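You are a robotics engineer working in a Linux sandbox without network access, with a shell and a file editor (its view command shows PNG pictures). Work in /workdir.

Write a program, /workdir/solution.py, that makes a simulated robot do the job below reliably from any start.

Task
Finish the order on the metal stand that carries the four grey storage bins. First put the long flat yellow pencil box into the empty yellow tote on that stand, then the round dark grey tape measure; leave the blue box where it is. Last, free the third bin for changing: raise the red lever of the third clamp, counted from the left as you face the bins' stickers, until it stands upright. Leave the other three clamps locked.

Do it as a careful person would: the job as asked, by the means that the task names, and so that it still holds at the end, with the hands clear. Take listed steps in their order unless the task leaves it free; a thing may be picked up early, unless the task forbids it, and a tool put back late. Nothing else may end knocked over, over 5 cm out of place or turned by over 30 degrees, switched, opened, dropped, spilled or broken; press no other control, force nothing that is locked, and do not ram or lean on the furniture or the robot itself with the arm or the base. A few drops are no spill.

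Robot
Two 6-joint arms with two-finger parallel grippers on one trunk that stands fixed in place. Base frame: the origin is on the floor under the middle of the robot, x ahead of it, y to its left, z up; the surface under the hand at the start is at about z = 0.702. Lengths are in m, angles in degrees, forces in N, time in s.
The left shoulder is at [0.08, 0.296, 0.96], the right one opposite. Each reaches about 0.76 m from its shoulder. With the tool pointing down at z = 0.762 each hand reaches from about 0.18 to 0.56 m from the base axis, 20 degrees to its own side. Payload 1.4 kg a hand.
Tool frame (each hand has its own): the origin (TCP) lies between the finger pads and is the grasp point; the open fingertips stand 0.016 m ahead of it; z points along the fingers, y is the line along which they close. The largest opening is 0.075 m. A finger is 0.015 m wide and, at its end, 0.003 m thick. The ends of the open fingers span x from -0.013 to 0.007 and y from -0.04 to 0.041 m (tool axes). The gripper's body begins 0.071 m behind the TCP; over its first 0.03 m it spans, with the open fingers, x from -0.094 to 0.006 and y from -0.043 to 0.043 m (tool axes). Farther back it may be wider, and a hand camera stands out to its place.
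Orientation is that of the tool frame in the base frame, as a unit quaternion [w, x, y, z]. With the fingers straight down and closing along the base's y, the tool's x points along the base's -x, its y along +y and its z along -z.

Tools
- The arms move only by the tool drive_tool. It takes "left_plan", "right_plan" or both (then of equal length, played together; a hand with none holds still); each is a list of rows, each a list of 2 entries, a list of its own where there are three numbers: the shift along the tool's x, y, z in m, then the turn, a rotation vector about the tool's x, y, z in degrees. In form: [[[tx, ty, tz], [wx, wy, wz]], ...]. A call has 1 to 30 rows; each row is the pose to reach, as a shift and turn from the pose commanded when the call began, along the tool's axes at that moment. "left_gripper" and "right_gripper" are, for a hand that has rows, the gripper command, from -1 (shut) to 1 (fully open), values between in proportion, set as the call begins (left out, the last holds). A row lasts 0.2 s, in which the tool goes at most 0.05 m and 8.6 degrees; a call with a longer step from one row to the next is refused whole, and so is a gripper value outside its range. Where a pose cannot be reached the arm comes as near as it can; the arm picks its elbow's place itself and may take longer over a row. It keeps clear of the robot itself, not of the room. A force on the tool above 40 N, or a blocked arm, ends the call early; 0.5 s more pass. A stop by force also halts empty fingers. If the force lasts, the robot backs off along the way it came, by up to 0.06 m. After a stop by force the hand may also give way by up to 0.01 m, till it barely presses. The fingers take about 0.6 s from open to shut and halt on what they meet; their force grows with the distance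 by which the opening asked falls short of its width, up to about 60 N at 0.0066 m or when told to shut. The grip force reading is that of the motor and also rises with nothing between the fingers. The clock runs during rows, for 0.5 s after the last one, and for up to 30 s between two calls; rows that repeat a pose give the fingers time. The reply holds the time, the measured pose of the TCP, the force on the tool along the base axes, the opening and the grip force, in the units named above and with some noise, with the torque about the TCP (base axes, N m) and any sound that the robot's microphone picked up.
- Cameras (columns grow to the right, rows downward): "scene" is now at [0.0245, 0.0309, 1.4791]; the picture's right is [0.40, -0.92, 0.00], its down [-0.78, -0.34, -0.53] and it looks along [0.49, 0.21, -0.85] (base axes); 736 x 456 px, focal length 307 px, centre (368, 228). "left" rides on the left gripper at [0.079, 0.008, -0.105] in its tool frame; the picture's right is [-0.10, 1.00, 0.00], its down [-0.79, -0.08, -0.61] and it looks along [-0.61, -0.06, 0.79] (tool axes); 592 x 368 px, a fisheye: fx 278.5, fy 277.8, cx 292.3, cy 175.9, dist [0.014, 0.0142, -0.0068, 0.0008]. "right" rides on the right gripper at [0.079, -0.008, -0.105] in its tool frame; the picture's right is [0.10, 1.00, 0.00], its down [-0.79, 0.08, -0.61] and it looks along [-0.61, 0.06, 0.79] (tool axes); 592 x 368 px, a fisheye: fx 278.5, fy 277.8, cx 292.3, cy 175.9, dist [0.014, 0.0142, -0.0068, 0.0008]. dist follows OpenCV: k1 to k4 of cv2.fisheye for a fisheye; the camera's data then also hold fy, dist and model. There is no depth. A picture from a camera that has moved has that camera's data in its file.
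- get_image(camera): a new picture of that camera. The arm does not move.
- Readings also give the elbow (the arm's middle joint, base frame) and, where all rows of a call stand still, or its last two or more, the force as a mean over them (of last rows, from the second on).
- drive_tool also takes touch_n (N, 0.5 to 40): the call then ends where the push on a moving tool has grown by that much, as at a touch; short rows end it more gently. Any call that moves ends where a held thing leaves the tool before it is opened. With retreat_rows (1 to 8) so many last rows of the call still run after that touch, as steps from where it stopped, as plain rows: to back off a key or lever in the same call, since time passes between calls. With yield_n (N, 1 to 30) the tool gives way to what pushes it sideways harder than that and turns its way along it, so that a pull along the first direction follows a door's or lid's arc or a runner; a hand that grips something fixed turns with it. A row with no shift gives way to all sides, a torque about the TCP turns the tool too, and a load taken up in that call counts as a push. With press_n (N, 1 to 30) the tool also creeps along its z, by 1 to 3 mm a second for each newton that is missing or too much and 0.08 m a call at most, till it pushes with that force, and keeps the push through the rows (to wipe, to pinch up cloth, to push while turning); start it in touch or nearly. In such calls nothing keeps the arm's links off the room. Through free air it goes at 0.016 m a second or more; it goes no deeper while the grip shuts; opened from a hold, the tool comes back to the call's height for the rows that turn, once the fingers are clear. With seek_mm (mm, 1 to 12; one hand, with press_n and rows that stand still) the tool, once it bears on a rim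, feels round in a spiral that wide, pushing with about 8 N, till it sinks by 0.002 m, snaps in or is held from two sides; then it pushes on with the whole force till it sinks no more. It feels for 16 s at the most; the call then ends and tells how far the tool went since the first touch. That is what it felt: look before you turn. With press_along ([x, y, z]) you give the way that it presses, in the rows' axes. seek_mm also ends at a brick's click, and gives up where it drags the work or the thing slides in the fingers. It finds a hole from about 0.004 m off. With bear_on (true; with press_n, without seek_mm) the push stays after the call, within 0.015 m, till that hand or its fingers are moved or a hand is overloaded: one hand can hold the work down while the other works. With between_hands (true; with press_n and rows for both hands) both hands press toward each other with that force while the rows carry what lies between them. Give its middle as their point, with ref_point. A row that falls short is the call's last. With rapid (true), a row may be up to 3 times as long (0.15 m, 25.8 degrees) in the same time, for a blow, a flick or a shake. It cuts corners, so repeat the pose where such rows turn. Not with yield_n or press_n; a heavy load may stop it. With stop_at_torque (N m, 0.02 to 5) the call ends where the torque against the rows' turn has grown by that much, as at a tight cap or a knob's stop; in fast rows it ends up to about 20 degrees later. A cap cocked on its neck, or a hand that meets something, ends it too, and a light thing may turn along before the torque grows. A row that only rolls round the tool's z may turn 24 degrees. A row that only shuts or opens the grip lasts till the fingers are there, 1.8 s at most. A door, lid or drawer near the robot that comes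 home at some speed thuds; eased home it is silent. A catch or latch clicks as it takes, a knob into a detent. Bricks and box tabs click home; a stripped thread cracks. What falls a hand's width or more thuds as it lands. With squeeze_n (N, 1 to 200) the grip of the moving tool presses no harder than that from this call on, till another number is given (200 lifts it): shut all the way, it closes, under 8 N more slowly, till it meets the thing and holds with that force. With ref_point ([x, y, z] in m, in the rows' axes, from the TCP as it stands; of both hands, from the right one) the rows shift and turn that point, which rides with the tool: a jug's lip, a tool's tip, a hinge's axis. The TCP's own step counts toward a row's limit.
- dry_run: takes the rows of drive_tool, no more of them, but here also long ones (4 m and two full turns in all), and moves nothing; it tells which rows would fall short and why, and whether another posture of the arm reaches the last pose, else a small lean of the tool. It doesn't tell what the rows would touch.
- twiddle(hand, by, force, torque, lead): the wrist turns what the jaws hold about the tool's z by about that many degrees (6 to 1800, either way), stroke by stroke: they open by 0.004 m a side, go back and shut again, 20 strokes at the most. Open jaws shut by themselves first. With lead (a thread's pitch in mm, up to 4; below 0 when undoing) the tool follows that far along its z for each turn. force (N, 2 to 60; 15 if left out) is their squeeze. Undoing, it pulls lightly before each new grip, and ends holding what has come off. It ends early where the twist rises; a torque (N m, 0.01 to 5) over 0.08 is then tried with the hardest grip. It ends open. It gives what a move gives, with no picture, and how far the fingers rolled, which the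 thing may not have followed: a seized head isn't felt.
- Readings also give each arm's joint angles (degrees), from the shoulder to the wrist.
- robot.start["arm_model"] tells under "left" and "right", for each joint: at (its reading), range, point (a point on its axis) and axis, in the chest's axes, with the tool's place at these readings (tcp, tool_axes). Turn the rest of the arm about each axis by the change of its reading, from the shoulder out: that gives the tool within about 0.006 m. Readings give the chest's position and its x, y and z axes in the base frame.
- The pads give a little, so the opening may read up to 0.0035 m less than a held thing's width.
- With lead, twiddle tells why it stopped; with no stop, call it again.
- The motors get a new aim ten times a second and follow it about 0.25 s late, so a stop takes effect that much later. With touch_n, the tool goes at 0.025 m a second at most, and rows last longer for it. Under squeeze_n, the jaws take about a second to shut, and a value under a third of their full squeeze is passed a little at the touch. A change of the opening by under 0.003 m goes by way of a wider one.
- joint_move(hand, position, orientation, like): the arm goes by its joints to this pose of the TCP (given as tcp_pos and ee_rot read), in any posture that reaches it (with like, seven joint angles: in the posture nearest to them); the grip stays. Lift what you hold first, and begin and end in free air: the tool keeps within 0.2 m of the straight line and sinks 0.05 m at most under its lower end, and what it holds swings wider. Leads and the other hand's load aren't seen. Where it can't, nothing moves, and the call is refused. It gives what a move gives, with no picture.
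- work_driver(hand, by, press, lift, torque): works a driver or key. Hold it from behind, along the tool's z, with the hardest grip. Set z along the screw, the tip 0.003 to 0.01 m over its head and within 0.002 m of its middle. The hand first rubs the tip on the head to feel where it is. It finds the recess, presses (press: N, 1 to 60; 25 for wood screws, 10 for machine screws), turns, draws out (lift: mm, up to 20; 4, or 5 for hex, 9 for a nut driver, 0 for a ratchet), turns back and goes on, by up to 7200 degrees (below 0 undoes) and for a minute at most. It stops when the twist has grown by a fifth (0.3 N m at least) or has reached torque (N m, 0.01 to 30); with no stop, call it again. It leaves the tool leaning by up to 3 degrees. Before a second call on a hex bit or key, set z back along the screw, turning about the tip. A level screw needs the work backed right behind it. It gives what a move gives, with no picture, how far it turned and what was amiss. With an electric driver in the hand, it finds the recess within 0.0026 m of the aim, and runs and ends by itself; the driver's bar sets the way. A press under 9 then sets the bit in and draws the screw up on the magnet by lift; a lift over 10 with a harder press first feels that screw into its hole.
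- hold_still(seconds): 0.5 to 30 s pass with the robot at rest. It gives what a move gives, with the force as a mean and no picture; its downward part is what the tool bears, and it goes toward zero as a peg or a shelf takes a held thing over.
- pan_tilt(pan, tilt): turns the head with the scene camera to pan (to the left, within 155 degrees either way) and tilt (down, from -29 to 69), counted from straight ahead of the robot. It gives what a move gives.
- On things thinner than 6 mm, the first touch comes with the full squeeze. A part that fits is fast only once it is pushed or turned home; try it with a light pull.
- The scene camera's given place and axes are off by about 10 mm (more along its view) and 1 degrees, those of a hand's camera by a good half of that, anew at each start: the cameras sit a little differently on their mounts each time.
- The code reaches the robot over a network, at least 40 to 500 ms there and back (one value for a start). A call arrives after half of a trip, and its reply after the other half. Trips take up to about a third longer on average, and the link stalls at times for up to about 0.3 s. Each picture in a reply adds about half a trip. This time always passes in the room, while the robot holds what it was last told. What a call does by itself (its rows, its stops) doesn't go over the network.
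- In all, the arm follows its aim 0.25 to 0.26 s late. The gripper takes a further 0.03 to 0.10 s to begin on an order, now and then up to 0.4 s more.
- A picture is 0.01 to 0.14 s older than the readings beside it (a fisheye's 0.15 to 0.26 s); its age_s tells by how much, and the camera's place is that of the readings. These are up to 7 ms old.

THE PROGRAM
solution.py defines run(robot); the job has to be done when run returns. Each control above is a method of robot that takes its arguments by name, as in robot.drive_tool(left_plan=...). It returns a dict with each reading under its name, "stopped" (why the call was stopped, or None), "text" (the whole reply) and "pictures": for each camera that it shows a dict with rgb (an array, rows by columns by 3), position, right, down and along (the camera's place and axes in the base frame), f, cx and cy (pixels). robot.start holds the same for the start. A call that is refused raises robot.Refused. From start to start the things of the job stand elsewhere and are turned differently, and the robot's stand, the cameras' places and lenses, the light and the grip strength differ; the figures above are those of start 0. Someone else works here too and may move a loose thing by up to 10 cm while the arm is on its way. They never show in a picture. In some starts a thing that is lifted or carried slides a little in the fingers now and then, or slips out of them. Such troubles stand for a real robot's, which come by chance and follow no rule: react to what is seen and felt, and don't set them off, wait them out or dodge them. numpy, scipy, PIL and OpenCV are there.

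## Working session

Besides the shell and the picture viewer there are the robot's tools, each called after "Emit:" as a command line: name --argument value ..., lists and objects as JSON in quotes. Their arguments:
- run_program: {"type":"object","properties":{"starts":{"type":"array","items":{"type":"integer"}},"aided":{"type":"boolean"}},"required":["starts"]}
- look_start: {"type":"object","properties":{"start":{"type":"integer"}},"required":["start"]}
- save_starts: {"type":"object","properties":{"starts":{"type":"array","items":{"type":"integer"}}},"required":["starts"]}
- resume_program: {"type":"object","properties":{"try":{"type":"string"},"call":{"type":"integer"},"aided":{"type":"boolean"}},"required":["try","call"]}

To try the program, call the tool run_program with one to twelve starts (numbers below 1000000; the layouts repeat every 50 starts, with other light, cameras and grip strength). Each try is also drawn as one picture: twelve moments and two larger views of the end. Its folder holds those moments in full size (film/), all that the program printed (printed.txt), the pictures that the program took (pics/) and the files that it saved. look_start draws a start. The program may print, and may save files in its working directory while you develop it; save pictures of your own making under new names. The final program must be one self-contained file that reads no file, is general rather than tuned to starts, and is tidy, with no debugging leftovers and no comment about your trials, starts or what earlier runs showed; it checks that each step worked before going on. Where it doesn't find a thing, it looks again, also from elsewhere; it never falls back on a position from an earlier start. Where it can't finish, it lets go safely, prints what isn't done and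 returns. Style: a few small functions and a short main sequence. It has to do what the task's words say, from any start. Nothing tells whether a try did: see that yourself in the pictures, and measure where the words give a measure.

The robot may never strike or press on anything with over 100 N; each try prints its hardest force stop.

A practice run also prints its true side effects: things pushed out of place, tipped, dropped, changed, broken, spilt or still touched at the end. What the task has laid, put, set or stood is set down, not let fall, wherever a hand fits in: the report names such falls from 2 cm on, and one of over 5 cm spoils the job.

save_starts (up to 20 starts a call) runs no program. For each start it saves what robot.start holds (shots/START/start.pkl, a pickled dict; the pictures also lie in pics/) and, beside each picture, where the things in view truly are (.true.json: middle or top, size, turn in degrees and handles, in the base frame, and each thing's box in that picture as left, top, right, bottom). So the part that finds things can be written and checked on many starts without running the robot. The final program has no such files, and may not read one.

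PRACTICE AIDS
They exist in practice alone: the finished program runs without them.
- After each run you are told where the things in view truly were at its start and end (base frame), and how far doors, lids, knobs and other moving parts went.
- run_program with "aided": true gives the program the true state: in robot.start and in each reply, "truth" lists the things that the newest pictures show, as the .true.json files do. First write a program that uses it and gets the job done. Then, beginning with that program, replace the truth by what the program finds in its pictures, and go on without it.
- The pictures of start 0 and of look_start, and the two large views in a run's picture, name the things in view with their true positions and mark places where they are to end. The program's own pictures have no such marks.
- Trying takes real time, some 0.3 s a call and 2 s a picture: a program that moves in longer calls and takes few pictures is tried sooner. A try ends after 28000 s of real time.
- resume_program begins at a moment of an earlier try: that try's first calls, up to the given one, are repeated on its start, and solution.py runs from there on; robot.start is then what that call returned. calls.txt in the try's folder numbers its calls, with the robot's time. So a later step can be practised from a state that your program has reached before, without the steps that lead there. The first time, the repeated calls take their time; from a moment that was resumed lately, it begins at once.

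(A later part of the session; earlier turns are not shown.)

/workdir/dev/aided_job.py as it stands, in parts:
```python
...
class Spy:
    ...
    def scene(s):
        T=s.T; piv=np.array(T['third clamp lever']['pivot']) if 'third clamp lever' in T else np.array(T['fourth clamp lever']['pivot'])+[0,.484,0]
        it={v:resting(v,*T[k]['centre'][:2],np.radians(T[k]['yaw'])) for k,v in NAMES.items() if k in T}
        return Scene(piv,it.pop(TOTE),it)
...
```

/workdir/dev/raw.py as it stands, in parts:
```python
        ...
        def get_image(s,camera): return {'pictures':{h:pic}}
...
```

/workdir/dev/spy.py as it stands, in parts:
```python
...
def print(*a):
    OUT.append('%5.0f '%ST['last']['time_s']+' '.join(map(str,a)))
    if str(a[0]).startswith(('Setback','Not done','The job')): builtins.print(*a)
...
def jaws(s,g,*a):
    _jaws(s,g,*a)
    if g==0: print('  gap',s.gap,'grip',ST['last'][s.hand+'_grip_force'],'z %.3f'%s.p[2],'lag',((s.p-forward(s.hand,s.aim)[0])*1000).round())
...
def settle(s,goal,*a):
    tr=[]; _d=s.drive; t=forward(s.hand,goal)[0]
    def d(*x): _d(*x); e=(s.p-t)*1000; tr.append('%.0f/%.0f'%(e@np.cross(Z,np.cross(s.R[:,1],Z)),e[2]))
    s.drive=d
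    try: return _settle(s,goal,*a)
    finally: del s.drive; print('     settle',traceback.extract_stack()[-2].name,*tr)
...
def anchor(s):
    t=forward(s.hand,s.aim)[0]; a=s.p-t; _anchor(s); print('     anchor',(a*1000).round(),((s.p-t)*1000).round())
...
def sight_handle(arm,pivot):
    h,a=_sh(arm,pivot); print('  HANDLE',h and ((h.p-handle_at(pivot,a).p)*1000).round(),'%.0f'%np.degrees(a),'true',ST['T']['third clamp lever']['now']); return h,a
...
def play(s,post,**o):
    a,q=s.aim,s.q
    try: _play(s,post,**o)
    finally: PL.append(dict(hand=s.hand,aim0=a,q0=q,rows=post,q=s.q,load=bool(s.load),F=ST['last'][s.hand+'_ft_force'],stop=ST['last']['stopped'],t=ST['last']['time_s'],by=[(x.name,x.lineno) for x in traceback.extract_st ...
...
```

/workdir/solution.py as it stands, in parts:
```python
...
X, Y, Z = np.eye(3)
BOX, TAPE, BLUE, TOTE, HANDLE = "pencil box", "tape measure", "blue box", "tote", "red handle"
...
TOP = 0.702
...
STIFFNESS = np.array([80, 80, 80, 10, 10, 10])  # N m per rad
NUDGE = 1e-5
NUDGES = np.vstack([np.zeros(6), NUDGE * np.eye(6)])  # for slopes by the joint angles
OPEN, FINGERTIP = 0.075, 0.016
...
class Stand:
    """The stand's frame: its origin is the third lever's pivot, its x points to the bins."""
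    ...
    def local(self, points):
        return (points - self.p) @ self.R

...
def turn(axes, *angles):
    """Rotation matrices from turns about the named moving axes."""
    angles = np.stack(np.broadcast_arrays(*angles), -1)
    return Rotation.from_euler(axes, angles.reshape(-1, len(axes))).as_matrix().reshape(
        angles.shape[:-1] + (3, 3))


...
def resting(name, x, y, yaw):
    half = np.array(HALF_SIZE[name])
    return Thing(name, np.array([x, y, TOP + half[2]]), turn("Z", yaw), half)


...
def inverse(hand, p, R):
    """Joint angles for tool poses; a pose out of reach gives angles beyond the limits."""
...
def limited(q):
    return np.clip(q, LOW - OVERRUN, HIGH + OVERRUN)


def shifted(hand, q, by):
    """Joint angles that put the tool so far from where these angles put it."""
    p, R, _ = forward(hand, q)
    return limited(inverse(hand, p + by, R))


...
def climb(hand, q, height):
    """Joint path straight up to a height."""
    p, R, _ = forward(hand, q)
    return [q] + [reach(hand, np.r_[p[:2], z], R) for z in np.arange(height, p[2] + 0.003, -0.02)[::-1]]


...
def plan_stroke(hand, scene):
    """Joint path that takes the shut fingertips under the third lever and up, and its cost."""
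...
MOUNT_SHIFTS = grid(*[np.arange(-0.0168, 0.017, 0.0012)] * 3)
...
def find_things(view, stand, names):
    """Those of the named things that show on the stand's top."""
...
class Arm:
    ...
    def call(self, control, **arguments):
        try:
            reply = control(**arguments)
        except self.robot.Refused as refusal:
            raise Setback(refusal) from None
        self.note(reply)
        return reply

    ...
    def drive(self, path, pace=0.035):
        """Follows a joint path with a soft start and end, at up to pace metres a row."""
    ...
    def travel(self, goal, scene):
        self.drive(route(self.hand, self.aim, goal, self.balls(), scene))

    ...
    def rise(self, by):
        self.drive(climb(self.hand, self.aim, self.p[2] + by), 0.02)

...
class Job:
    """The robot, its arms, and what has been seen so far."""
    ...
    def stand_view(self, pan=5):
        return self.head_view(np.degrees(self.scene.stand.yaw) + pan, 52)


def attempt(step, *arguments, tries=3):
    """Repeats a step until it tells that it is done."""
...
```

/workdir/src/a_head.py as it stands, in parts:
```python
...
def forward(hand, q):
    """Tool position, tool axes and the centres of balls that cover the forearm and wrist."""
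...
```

View /tmp/a.png

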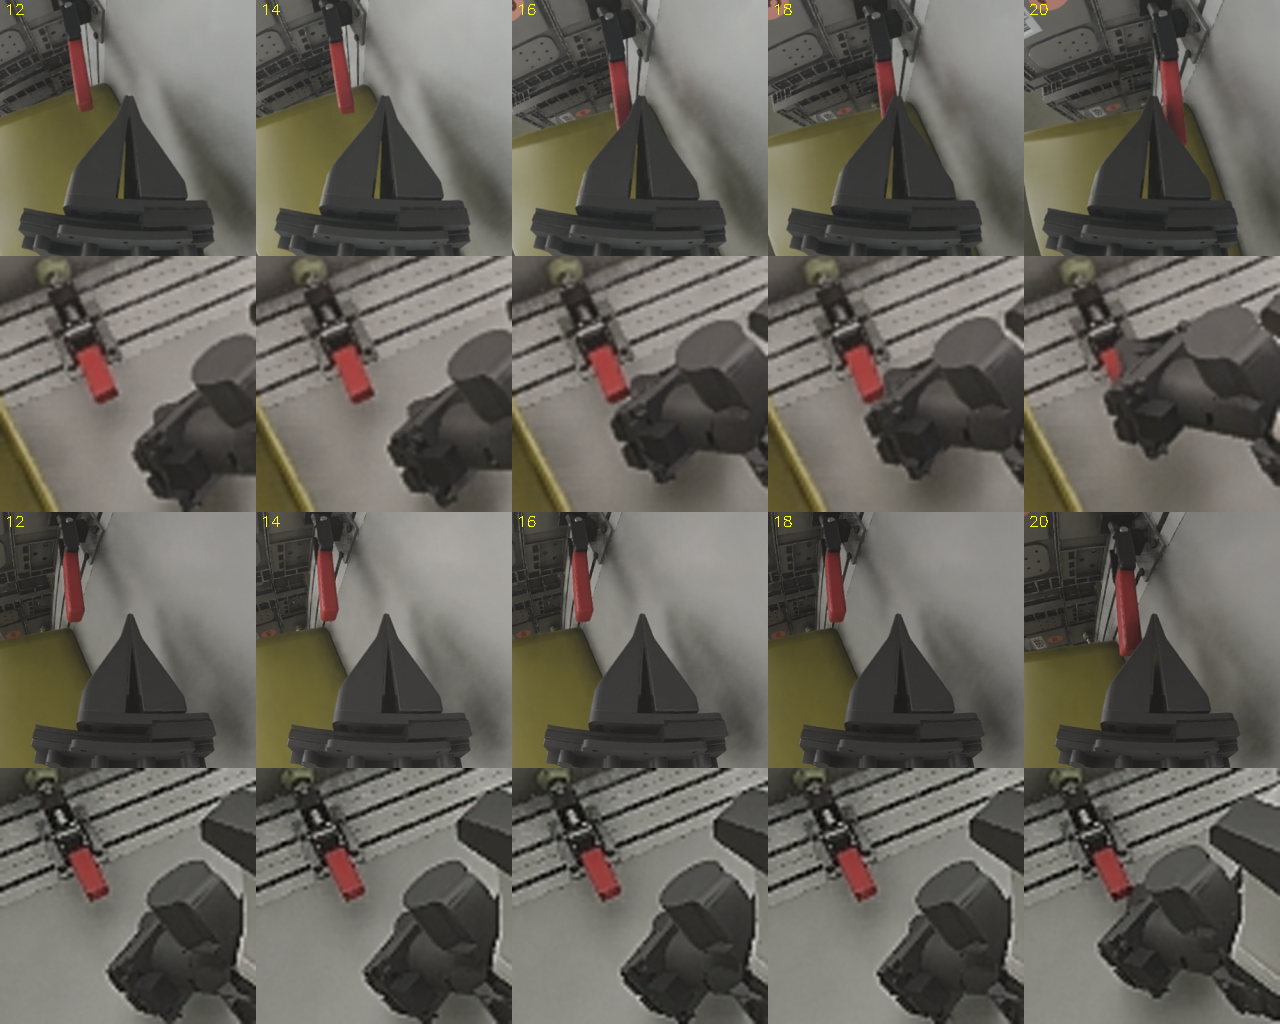

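```bash
cd /workdir && cat > dev/t24.py <<'EOF'
exec(open('/workdir/dev/load.py').read())
n=0
for f in sorted(glob.glob('runs/*/plays.pkl')):
    P=pickle.load(open(f,'rb'))
    ii=[i for i,p in enumerate(P) if any(b[0]=='heave' for b in p['by'])]
    if not ii: continue
    ps=[P[ii[0]-1]]+[P[i] for i in ii]
    h=ps[0]['hand']; R=forward(h,ps[0]['rows'][-1])[1]
    print(f[5:-10],h[0],np.degrees(ps[0]['rows'][-1]).round().astype(int),'head %.0f slope %.0f'%(np.degrees(np.arctan2(R[1,2],R[0,2])),-np.degrees(np.arcsin(R[2,2]))),*['%.1f/%.0f'%(np.degrees(p['q']-p['rows'][-1])[3],1000*(forward(h,p['q'])[0][2]-.73)) for p in ps])
EOF
python dev/t24.py
```

```text
037_start102 r [  4  77  74 -42  39  62] head 45 slope 15 4.6/3 5.5/4 3.6/18 0.3/66
037_start41 r [ 13  65 110 -68  26  68] head 40 slope 15 4.1/5 4.6/11 1.4/36
037_start46 r [ 26  62 119 -76   9 -77] head 35 slope 15 4.2/12 5.8/15 2.1/53
038_start41 r [ 13  65 110 -68  26  68] head 40 slope 15 4.0/6 5.2/9 3.9/28 0.5/66
039_start144 r [-46  58 134 -73  58  50] head 15 slope 15 4.1/9 0.4/28 0.6/34
039_start44 r [-46  59 134 -74  58  50] head 15 slope 15 4.9/6 2.1/23 1.2/33
039_start94 r [-46  58 135 -74  58  50] head 15 slope 15 1.5/17 0.2/27 0.3/34 0.9/40 0.5/47
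045_start233 r [ 27  66 101 -61  13 -78] head 40 slope 15 3.5/19 4.3/26 3.2/44
046_start238 r [ 26  61 111 -61   4 -92] head 30 slope 20 3.0/28 5.5/29 8.8/23
```

```bash
cd /workdir && cat > dev/lever_job2.py <<'EOF'

def _run(robot):
    job=Job(robot); attempt(get_bearings,job); stand=job.scene.stand
    job.scene.tote=find_things(job.stand_view(),stand,[TOTE])[TOTE]
    arm=job.arms['right']; path=plan_stroke('right',job.scene)[0]
    top=climb('right',path[0],TOP+.17)[-1]
    arm.jaws(OPEN); arm.travel(top,job.scene)
    for r in (-90,-45,0,45,90):
        arm.drive(np.r_[top[:5],np.radians(r)]); sight_handle(arm,stand); print(MOUNT_SHIFTS[arm.mount_score.argmax()])
    arm.drive(top); arm.jaws(0)
    path=shifted('right',path,np.array([0,.008,.006]))
    def show(t): print(t,'tip',(stand.local(arm.p+FINGERTIP*arm.R[:,2])*1000).round(),'lag',((arm.p-forward('right',arm.aim)[0])*1000).round(),'dq',np.degrees(arm.q-arm.aim).round(1),'F',ST['last']['right_ft_force'])
    arm.settle(path[0]); arm.drive(path[1],.01); show('in')
    arm.drive(path[2],.01); show('up')
    start, height = arm.aim, arm.p[2]
    heights = forward(arm.hand, start + NUDGES)[0][:, 2]
    give = (heights[1:] - heights[0]) / NUDGE / STIFFNESS
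    for n in np.arange(.5,10,.5):
        arm.play(limited(start + n * give)[None]); show(n)
        if arm.p[2] > height + 0.025: break
    sight_handle(arm,stand)
EOF
cat src/[a-e]_*.py dev/spy.py dev/lever_job2.py > solution.py; grep -h "heave" runs/0[0-3]*/out.txt | awk '{print gsub(/\[/,"")}' | sort -n | uniq -c
```

```text
     30 1
     19 3
      9 4
      1 5
```

Emit:
resume_program --try "044_start233" --call 96 --aided true

```text
start 233: the program ran to its end; ended at 219 s after 48 calls; force stops 0; side effects: none; picture: runs/047_start233/film.png
truly, at the start (base frame, m): pencil box middle [0.455, -0.167, 0.714], turned -47.0 degrees; spare tote middle [0.488, 0.163, 0.822], turned 96.0 degrees; tape measure middle [0.493, -0.03, 0.735], turned 34.0 degrees; third clamp lever middle [0.64, -0.022, 0.743], turned to -0.0 degrees (shut 0.0, open 100.0); stationery box middle [0.545, -0.32, 0.724], turned -90.0 degrees; fourth clamp lever middle [0.64, -0.506, 0.743], turned to -0.0 degrees (shut 0.0, open 100.0)
truly, at the end (base frame, m): pencil box middle [0.501, 0.184, 0.718], turned -7.0 degrees; spare tote middle [0.488, 0.163, 0.822], turned 96.0 degrees; tape measure middle [0.41, 0.125, 0.739], turned -158.0 degrees; third clamp lever middle [0.723, -0.022, 0.787], turned to 99.3 degrees (shut 0.0, open 100.0); third clamp plunger middle [0.725, -0.022, 0.73], slid to 0.0218 (shut -0.001, open 0.024); third clamp tip middle [0.772, -0.022, 0.73], slid to -0.0 (shut 0.0, open 0.005); cotton pad box middle [0.935, 0.038, 0.81], turned -88.0 degrees; tissue box middle [0.945, -0.107, 0.807], turned -97.0 degrees
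truly, parts that move: third clamp lever turns from 0 (shut) to 100 (open) degrees: -0 at the start, -0 to 99.4 on the way, 99.3 at the end; fourth clamp lever turns from 0 (shut) to 100 (open) degrees: -0 at the start, -0 to -0 on the way, -0 at the end; third clamp plunger slides from -1 (shut) to 24 (open) mm: 0.4 at the start, 0.3 to 21.8 on the way, 21.8 at the end; third clamp tip slides from 0 (shut) to 5 (open) mm: 2 at the start, -0 to 2.1 on the way, -0 at the end
```

Emit:
resume_program --try "044_start238" --call 164 --aided true

```text
start 238: the program ran to its end; ended at 301 s after 48 calls; force stops 0; side effects: none; picture: runs/048_start238/film.png
truly, at the start (base frame, m): pencil box middle [0.573, -0.133, 0.714], turned 93.0 degrees; spare tote middle [0.52, 0.254, 0.822], turned -90.0 degrees; tape measure middle [0.529, 0.065, 0.735], turned -63.0 degrees; third clamp lever middle [0.64, -0.072, 0.743], turned to -0.0 degrees (shut 0.0, open 100.0); stationery box middle [0.47, -0.276, 0.724], turned -90.0 degrees; fourth clamp lever middle [0.64, -0.556, 0.743], turned to -0.0 degrees (shut 0.0, open 100.0); third clamp plunger middle [0.747, -0.072, 0.73], slid to 0.0004 (shut -0.001, open 0.024)
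truly, at the end (base frame, m): pencil box middle [0.535, 0.239, 0.718], turned 14.0 degrees; spare tote middle [0.52, 0.254, 0.822], turned -90.0 degrees; tape measure middle [0.447, 0.285, 0.739], turned -17.0 degrees; third clamp lever middle [0.723, -0.072, 0.787], turned to 99.3 degrees (shut 0.0, open 100.0); third clamp plunger middle [0.725, -0.072, 0.73], slid to 0.0218 (shut -0.001, open 0.024); third clamp tip middle [0.772, -0.072, 0.73], slid to -0.0 (shut 0.0, open 0.005); stationery box middle [0.47, -0.276, 0.724], turned -90.0 degrees; cotton pad box middle [0.935, -0.012, 0.81], turned -88.0 degrees; tissue box middle [0.945, -0.157, 0.807], turned -97.0 degrees
truly, parts that move: third clamp lever turns from 0 (shut) to 100 (open) degrees: -0 at the start, -0 to 99.3 on the way, 99.3 at the end; fourth clamp lever turns from 0 (shut) to 100 (open) degrees: -0 at the start, -0 to -0 on the way, -0 at the end; third clamp plunger slides from -1 (shut) to 24 (open) mm: 0.4 at the start, 0.3 to 21.8 on the way, 21.8 at the end; third clamp tip slides from 0 (shut) to 5 (open) mm: 2 at the start, -0 to 2.1 on the way, -0 at the end
```

```bash
cd /workdir && cat runs/047_start233/out.txt runs/048_start238/out.txt | cut -c1-220 | grep -v -e anchor -e HANDLE
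```

```text
  169 CAL 6 [-0.6  1.2  0. ] -0.08
  181   #7 r red  0.87 at [ 0.626 -0.025  0.756] -2 up 0.21
  181 [-0.001  0.002  0.006]
  184   #8 r red  0.73 at [ 0.633 -0.005  0.744] -0 up 0.20
  184 [-0.001  0.002  0.006]
  188   #9 r red  0.96 at [ 0.615 -0.022  0.757] 1 up 0.20
  188 [-0.001  0.002  0.006]
  191   #10 r red  0.95 at [ 0.619 -0.014  0.758] 1 up 0.17
  191 [-0.001  0.001  0.007]
  194   #11 r red  0.56 at [ 0.655 -0.009  0.759] -3 up 0.54
  194 [-0.001  0.001  0.007]
  203   gap 0.0 grip 0.1 z 0.874 lag [ 0. -0.  2.]
  207      settle _run 0/1 0/-1
  210 in tip [-90.  11.   1.] lag [-2. -3. -2.] dq [-0.3 -0.5  0.7  0.7  0.3 -0.4] F [-3.5, -3.0, 1.4]
  211 up tip [-90.   9.   4.] lag [ -8.  -5. -25.] dq [-0.   1.   0.1  3.4 -0.2 -0. ] F [1.1, -0.1, -1.3]
  212 0.5 tip [-90.   9.   5.] lag [-10.  -6. -30.] dq [ 0.1  1.1  0.3  4.2 -0.4  0. ] F [3.1, 1.6, -3.3]
  213 1.0 tip [-90.   8.   5.] lag [-12.  -8. -36.] dq [-0.1  1.3  0.5  4.5 -0.2  0.3] F [0.7, 1.5, -3.4]
  214 1.5 tip [-90.   8.   6.] lag [-13.  -9. -41.] dq [-0.   1.5  0.8  4.9 -0.4  0.4] F [0.0, -0.7, -3.4]
  215 2.0 tip [-90.   8.   7.] lag [-15.  -9. -46.] dq [-0.   1.6  0.9  5.7 -0.3  0.6] F [1.8, 1.6, -7.2]
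  216 2.5 tip [-89.   8.   7.] lag [-16. -10. -52.] dq [-0.   1.9  1.   6.2 -0.3  0.8] F [0.0, 1.1, -5.1]
  216 3.0 tip [-89.   8.   9.] lag [-17. -11. -56.] dq [-0.1  2.1  1.3  6.1 -0.1  0.9] F [1.1, 0.2, -7.4]
  217 3.5 tip [-88.   8.  12.] lag [-18. -12. -59.] dq [-0.1  2.3  1.5  6.2 -0.2  0.9] F [1.4, 0.3, -8.1]
  218 4.0 tip [-78.  14.  38.] lag [-10.  -7. -40.] dq [-0.1  2.4  0.5  2.7 -0.3  0.7] F [0.4, -0.3, -4.4]
  218   #12 r red  0.76 at [ 0.672 -0.009  0.816] 6 up 0.82
  254 CAL 6 [0.1 2.  0. ] -0.0
  267   #7 r red  0.83 at [ 0.626 -0.061  0.763] 1 up 0.20
  267 [-0.004 -0.002  0.002]
  270   #8 r red  0.96 at [ 0.622 -0.069  0.768] -2 up 0.18
  270 [-0.004 -0.002  0.002]
  273   #9 r red  0.96 at [ 0.617 -0.069  0.766] -1 up 0.17
  273 [-0.004 -0.001 -0.001]
  276   #10 r red  0.96 at [ 0.616 -0.065  0.766] -0 up 0.17
  276 [-0.004 -0.001 -0.001]
  279   #11 r red  0.47 at [ 0.657 -0.065  0.761] -1 up 0.54
  279 [-0.002 -0.002  0.001]
  288   gap 0.0 grip 0.1 z 0.876 lag [1. 0. 4.]
  291      settle _run 1/-1 -0/0
  293 in tip [-90.  11.   3.] lag [-2. -3. -0.] dq [-0.3 -0.9  1.   0.7  0.4 -0.2] F [-3.7, -2.9, 3.1]
  295 up tip [-91.   9.   6.] lag [ -8.  -4. -23.] dq [-0.   0.5  0.3  3.9 -0.2  0.3] F [0.3, 0.4, -0.1]
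  296 0.5 tip [-90.  10.   7.] lag [-10.  -5. -28.] dq [ 0.   0.7  0.4  4.5 -0.2  0.4] F [2.1, -0.4, -2.4]
  296 1.0 tip [-91.   9.   7.] lag [-12.  -6. -33.] dq [-0.   1.   0.7  4.6 -0.1  0.6] F [0.7, -0.4, -2.0]
  297 1.5 tip [-90.   9.   8.] lag [-14.  -7. -38.] dq [-0.1  1.   0.8  5.5 -0.   0.7] F [1.6, 0.7, -5.0]
  298 2.0 tip [-90.   9.   8.] lag [-15.  -8. -44.] dq [-0.1  1.3  1.   6.  -0.1  0.8] F [-1.9, 0.4, -2.7]
  299 2.5 tip [-90.   9.   9.] lag [-17.  -9. -49.] dq [-0.2  1.6  1.1  6.4  0.1  1. ] F [-3.2, -1.7, -1.1]
  299 3.0 tip [-89.   9.  10.] lag [-18.  -9. -53.] dq [-0.1  1.6  1.2  7.1 -0.2  1. ] F [-2.9, -1.7, -2.8]
  300 3.5 tip [-86.  10.  23.] lag [-16.  -9. -47.] dq [-0.1  1.9  1.5  4.5 -0.2  0.9] F [-1.9, -0.9, -2.7]
  301 4.0 tip [-71.  17.  64.] lag [ -4.  -3. -13.] dq [-0.1  0.8  0.4  0.6 -0.2  0.1] F [-0.5, -0.9, -0.7]
  301   #12 r red  0.96 at [ 0.718 -0.071  0.829] 179 up 0.93
```

```bash
cd /workdir && cat > dev/lever_job3.py <<'EOF'

def _run(robot):
    job=Job(robot); stand=job.scene.stand=Stand(.7,-.072,0); job.scene.tote=resting(TOTE,.52,.254,np.radians(-90))
    arm=job.arms['right']; arm.anchor(); arm.jaws(0)
    def show(t,aim): print(t,'lag',((arm.p-forward('right',aim)[0])*1000).round(),'dq',np.degrees(arm.q-aim).round(1),'F',ST['last']['right_ft_force'],'z %.3f'%arm.p[2])
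    for head,slope,mode in ((30,30,'slow'),(30,30,'fast'),(75,35,'slow'),(30,30,'press')):
        R=turn('ZYZ',*np.radians([head,90+slope,-85])); q=inverse('right',np.array([.58,-.13,.715]),R); print(mode,np.degrees(q).round())
        arm.travel(climb('right',q,TOP+.12)[-1],job.scene); arm.anchor(); arm.drive(q,.015)
        heights = forward(arm.hand, q + NUDGES)[0][:, 2]
        give = (heights[1:] - heights[0]) / NUDGE / STIFFNESS
        try:
            if mode=='press':
                for k in range(3):
                    r=arm.call(robot.drive_tool,right_plan=[[[0,0,0],[0,0,0]]]*20,press_n=10,press_along=(-Z@arm.R).tolist()); show(r['stopped'],q)
                arm.aim=arm.q
            else:
                for n in (np.arange(4,12,.7) if mode=='slow' else (2.5,5,7.5,10)):
                    arm.drive(limited(q - n * give),.045); show(round(n,1),arm.aim)
        except Setback as e: print('stop at',n)
        arm.rise(.1)
EOF
cat src/[a-e]_*.py dev/spy.py dev/lever_job3.py > solution.py
```

```text
(no output)
```

Emit:
resume_program --try "044_start238" --call 164 --aided true

```text
start 238: the program crashed; ended at 278 s after 32 calls; force stops 0; side effects: none; picture: runs/049_start238/film.png
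truly, at the start (base frame, m): pencil box middle [0.573, -0.133, 0.714], turned 93.0 degrees; spare tote middle [0.52, 0.254, 0.822], turned -90.0 degrees; tape measure middle [0.529, 0.065, 0.735], turned -63.0 degrees; third clamp lever middle [0.64, -0.072, 0.743], turned to -0.0 degrees (shut 0.0, open 100.0); stationery box middle [0.47, -0.276, 0.724], turned -90.0 degrees; fourth clamp lever middle [0.64, -0.556, 0.743], turned to -0.0 degrees (shut 0.0, open 100.0); third clamp plunger middle [0.747, -0.072, 0.73], slid to 0.0004 (shut -0.001, open 0.024)
truly, at the end (base frame, m): pencil box middle [0.535, 0.239, 0.718], turned 14.0 degrees; spare tote middle [0.52, 0.254, 0.822], turned -90.0 degrees; tape measure middle [0.447, 0.285, 0.739], turned -17.0 degrees; third clamp lever middle [0.64, -0.072, 0.743], turned to -0.0 degrees (shut 0.0, open 100.0); stationery box middle [0.47, -0.276, 0.724], turned -90.0 degrees; third clamp plunger middle [0.747, -0.072, 0.73], slid to 0.0004 (shut -0.001, open 0.024); third clamp tip middle [0.791, -0.072, 0.73], slid to 0.002 (shut 0.0, open 0.005); tissue box middle [0.945, -0.157, 0.808], turned -97.0 degrees; cotton pad box middle [0.935, -0.012, 0.81], turned -88.0 degrees
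truly, parts that move: third clamp lever turns from 0 (shut) to 100 (open) degrees: -0 at the start, -0 to -0 on the way, -0 at the end; fourth clamp lever turns from 0 (shut) to 100 (open) degrees: -0 at the start, -0 to -0 on the way, -0 at the end; third clamp plunger slides from -1 (shut) to 24 (open) mm: 0.4 at the start, 0.4 to 0.4 on the way, 0.4 at the end; third clamp tip slides from 0 (shut) to 5 (open) mm: 2 at the start, 2 to 2 on the way, 2 at the end; fourth clamp plunger slides from -1 (shut) to 24 (open) mm: 0.4 at the start, 0.4 to 0.4 on the way, 0.4 at the end
Traceback (most recent call last):
  File "solution.py", line 1424, in run
    _run1(real)
    ~~~~~^^^^^^
  File "solution.py", line 1414, in run
    try: _run(Spy(real))
         ~~~~^^^^^^^^^^^
  File "solution.py", line 1443, in _run
    arm.travel(climb('right',q,TOP+.12)[-1],job.scene); arm.anchor(); arm.drive(q,.015)
                                                                      ~~~~~~~~~^^^^^^^^
  File "solution.py", line 964, in drive
    self.play(part)
    ~~~~~~~~~^^^^^^
  File "solution.py", line 1429, in play
    try: _play(s,post,**o)
         ~~~~~^^^^^^^^^^^^
  File "solution.py", line 952, in play
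    raise Setback(reply["stopped"] or f"the {self.hand} arm fell short")
<run_path>.Setback: the right arm fell short
```

```bash
cd /workdir && cat runs/049_start238/out.txt | cut -c1-200 | grep -v -e anchor -e HANDLE
```

```text
  242   gap 0.0 grip 12.0 z 1.045 lag [-0. -0. -0.]
  242 slow [ 20.  63. 112. -55.   9. -90.]
  253 4.0 lag [25.  7. 44.] dq [-0.1 -2.7 -0.2 -5.  -0.3 -1. ] F [-4.3, -1.0, 9.5] z 0.724
  253 4.7 lag [29.  8. 50.] dq [-0.1 -2.8 -0.4 -6.3 -0.5 -1.2] F [-4.3, -1.2, 8.5] z 0.723
  254 5.4 lag [33. 11. 55.] dq [ 0.  -3.  -0.5 -7.1 -0.6 -1.2] F [-7.3, -2.3, 9.6] z 0.723
  255 6.1 lag [38. 12. 60.] dq [ 0.  -3.2 -0.6 -8.  -0.5 -1.3] F [-7.2, -2.6, 12.8] z 0.723
  256 6.8 lag [42. 15. 65.] dq [ 0.1 -3.4 -0.8 -8.8 -0.5 -1.5] F [-6.0, -2.0, 14.1] z 0.722
  257 7.5 lag [47. 16. 71.] dq [ 0.1 -3.7 -1.  -9.5 -0.6 -1.7] F [-4.5, -1.6, 10.1] z 0.722
  257 8.2 lag [51. 18. 75.] dq [  0.1  -3.9  -1.1 -10.5  -0.6  -1.8] F [-6.8, -2.3, 12.8] z 0.721
  258 8.9 lag [56. 18. 80.] dq [ -0.   -4.1  -1.3 -11.1  -0.7  -2.1] F [-3.7, -1.4, 12.1] z 0.720
  259 9.6 lag [61. 20. 85.] dq [ -0.   -4.3  -1.4 -11.9  -0.6  -2.2] F [-4.0, -0.7, 13.7] z 0.720
  260 10.3 lag [66. 22. 89.] dq [  0.   -4.5  -1.5 -13.   -0.7  -2.3] F [-5.1, -0.8, 13.9] z 0.719
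  260 11.0 lag [70. 24. 94.] dq [  0.1  -4.7  -1.6 -13.7  -0.8  -2.5] F [-4.9, -1.4, 15.6] z 0.719
  262    ! ['stopped in row 1 (right hand): the arm was blocked (hand on something outside); the commanded pose is now the measured one']
  262 stop at 11.700000000000003
  264 fast [ 20.  63. 112. -55.   9. -90.]
  269 2.5 lag [15.  6. 32.] dq [ 0.1 -2.   0.2 -4.  -0.2 -0.4] F [-4.6, -2.1, 8.4] z 0.724
  270 5 lag [30. 11. 52.] dq [ 0.2 -2.9 -0.3 -6.9 -0.4 -0.9] F [-8.4, -2.6, 12.6] z 0.723
  270 7.5 lag [46. 15. 70.] dq [-0.1 -3.7 -0.8 -9.6 -0.2 -1.6] F [-6.7, -1.8, 14.4] z 0.721
  271 10 lag [63. 22. 87.] dq [  0.1  -4.5  -1.3 -12.4  -0.4  -2.2] F [-7.3, -1.6, 15.2] z 0.719
  274 slow [   7.   63.   92.   -4.   50. -140.]
  278    ! ['right hand out of reach, approached as far as the arm can: row 2 (row 2: joint 6 at its end (1 is at the shoulder); short by 0.005 m and 1.0 degrees)']
```

```bash
cd /workdir && cat > dev/lever_job4.py <<'EOF'

def _run(robot):
    job=Job(robot); stand=job.scene.stand=Stand(.7,-.07,0); job.scene.tote=resting(TOTE,.52,.254,np.radians(-90))
    arm=job.arms['right']; arm.anchor(); arm.jaws(0)
    path=shifted('right',plan_stroke('right',job.scene)[0],np.array(OFF))
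    def show(t,aim):
        robot.get_image(camera='right')
        print(t,'tip',(stand.local(arm.p+FINGERTIP*arm.R[:,2])*1000).round(),'lag',((arm.p-forward('right',aim)[0])*1000).round(),'dq',np.degrees(arm.q-aim).round(1),'F',ST['last']['right_ft_force'],ST['T']['third clamp lever']['now'])
    for mode in MODES:
        arm.travel(climb('right',path[0],TOP+.12)[-1],job.scene); arm.anchor(); arm.settle(path[0]); arm.drive(path[1:3],.01); q=arm.aim; show(mode,q)
        heights = forward(arm.hand, q + NUDGES)[0][:, 2]
        give = (heights[1:] - heights[0]) / NUDGE / STIFFNESS
        try:
            if mode=='press':
                r=arm.call(robot.drive_tool,right_plan=[[[0,0,0],[0,0,0]]]*25,press_n=12,press_along=(Z@arm.R).tolist()); show(r['stopped'],q)
                arm.aim=arm.q
            elif mode=='fast':
                arm.play(limited(q+np.array([[3.5],[7]])*give)); show('done',arm.aim)
            else:
                for n in np.arange(2,8,.5):
                    arm.drive(limited(q + n * give),.045); show(round(n,1),arm.aim)
                    if ST['T']['third clamp lever']['now']>20: break
        except Setback as e: show('stopped',arm.aim)
        if ST['T']['third clamp lever']['now']>20: break
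        arm.drive(path[0],.01)
OFF=(-.015,-.009,.014); MODES=['slow','press','fast']
EOF
cat src/[a-e]_*.py dev/spy.py dev/lever_job4.py > solution.py
```

```text
(no output)
```

Emit:
resume_program --try "044_start238" --call 164 --aided true

```text
start 238: the program ran to its end; ended at 262 s after 23 calls; force stops 0; side effects: none; picture: runs/050_start238/film.png
truly, at the start (base frame, m): pencil box middle [0.573, -0.133, 0.714], turned 93.0 degrees; spare tote middle [0.52, 0.254, 0.822], turned -90.0 degrees; tape measure middle [0.529, 0.065, 0.735], turned -63.0 degrees; third clamp lever middle [0.64, -0.072, 0.743], turned to -0.0 degrees (shut 0.0, open 100.0); stationery box middle [0.47, -0.276, 0.724], turned -90.0 degrees; fourth clamp lever middle [0.64, -0.556, 0.743], turned to -0.0 degrees (shut 0.0, open 100.0); third clamp plunger middle [0.747, -0.072, 0.73], slid to 0.0004 (shut -0.001, open 0.024)
truly, at the end (base frame, m): pencil box middle [0.535, 0.239, 0.718], turned 14.0 degrees; spare tote middle [0.52, 0.254, 0.822], turned -90.0 degrees; tape measure middle [0.447, 0.285, 0.739], turned -17.0 degrees; third clamp lever middle [0.723, -0.072, 0.787], turned to 99.4 degrees (shut 0.0, open 100.0); third clamp plunger middle [0.725, -0.072, 0.73], slid to 0.0218 (shut -0.001, open 0.024); third clamp tip middle [0.772, -0.072, 0.73], slid to -0.0 (shut 0.0, open 0.005); stationery box middle [0.47, -0.276, 0.724], turned -90.0 degrees; cotton pad box middle [0.935, -0.012, 0.81], turned -88.0 degrees; tissue box middle [0.945, -0.157, 0.807], turned -97.0 degrees
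truly, parts that move: third clamp lever turns from 0 (shut) to 100 (open) degrees: -0 at the start, -0 to 99.4 on the way, 99.4 at the end; fourth clamp lever turns from 0 (shut) to 100 (open) degrees: -0 at the start, -0 to -0 on the way, -0 at the end; third clamp plunger slides from -1 (shut) to 24 (open) mm: 0.4 at the start, 0.4 to 21.8 on the way, 21.8 at the end; third clamp tip slides from 0 (shut) to 5 (open) mm: 2 at the start, 0 to 2.1 on the way, -0 at the end
```

```bash
cd /workdir && cat runs/050_start238/out.txt | cut -c1-260 | grep -v -e anchor -e HANDLE
```

```text
  242   gap 0.0 grip 12.0 z 1.044 lag [ 0.  0. -0.]
  255      settle _run 2/-2 -1/1 -0/1 0/-1
  258 slow tip [-102.   -6.   21.] lag [ -5.  -3. -16.] dq [-0.   0.3  0.   3.3 -0.2  0. ] F [1.7, -0.1, -1.0] -0.0
  259 2.0 tip [-101.   -7.   23.] lag [-12.  -7. -36.] dq [-0.2  0.9  0.6  5.8 -0.1  0.4] F [2.3, 1.6, -2.8] 0.2
  260 2.5 tip [-101.   -6.   24.] lag [-13.  -7. -41.] dq [-0.   1.2  0.6  6.1 -0.2  0.5] F [0.0, -0.5, -3.4] 0.7
  260 3.0 tip [-102.   -5.   25.] lag [-15.  -6. -45.] dq [ 0.1  1.3  0.9  6.4 -0.3  0.8] F [-1.5, -1.0, -5.6] 0.9
  261 3.5 tip [-101.   -6.   27.] lag [-16.  -8. -49.] dq [-0.   1.5  1.1  6.8 -0.2  0.9] F [-1.1, -0.4, -4.2] 1.7
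  262 4.0 tip [-93.  -4.  49.] lag [-10.  -6. -33.] dq [-0.1  1.6  0.8  3.  -0.2  0.6] F [-0.5, 0.3, -3.9] 98.3
```

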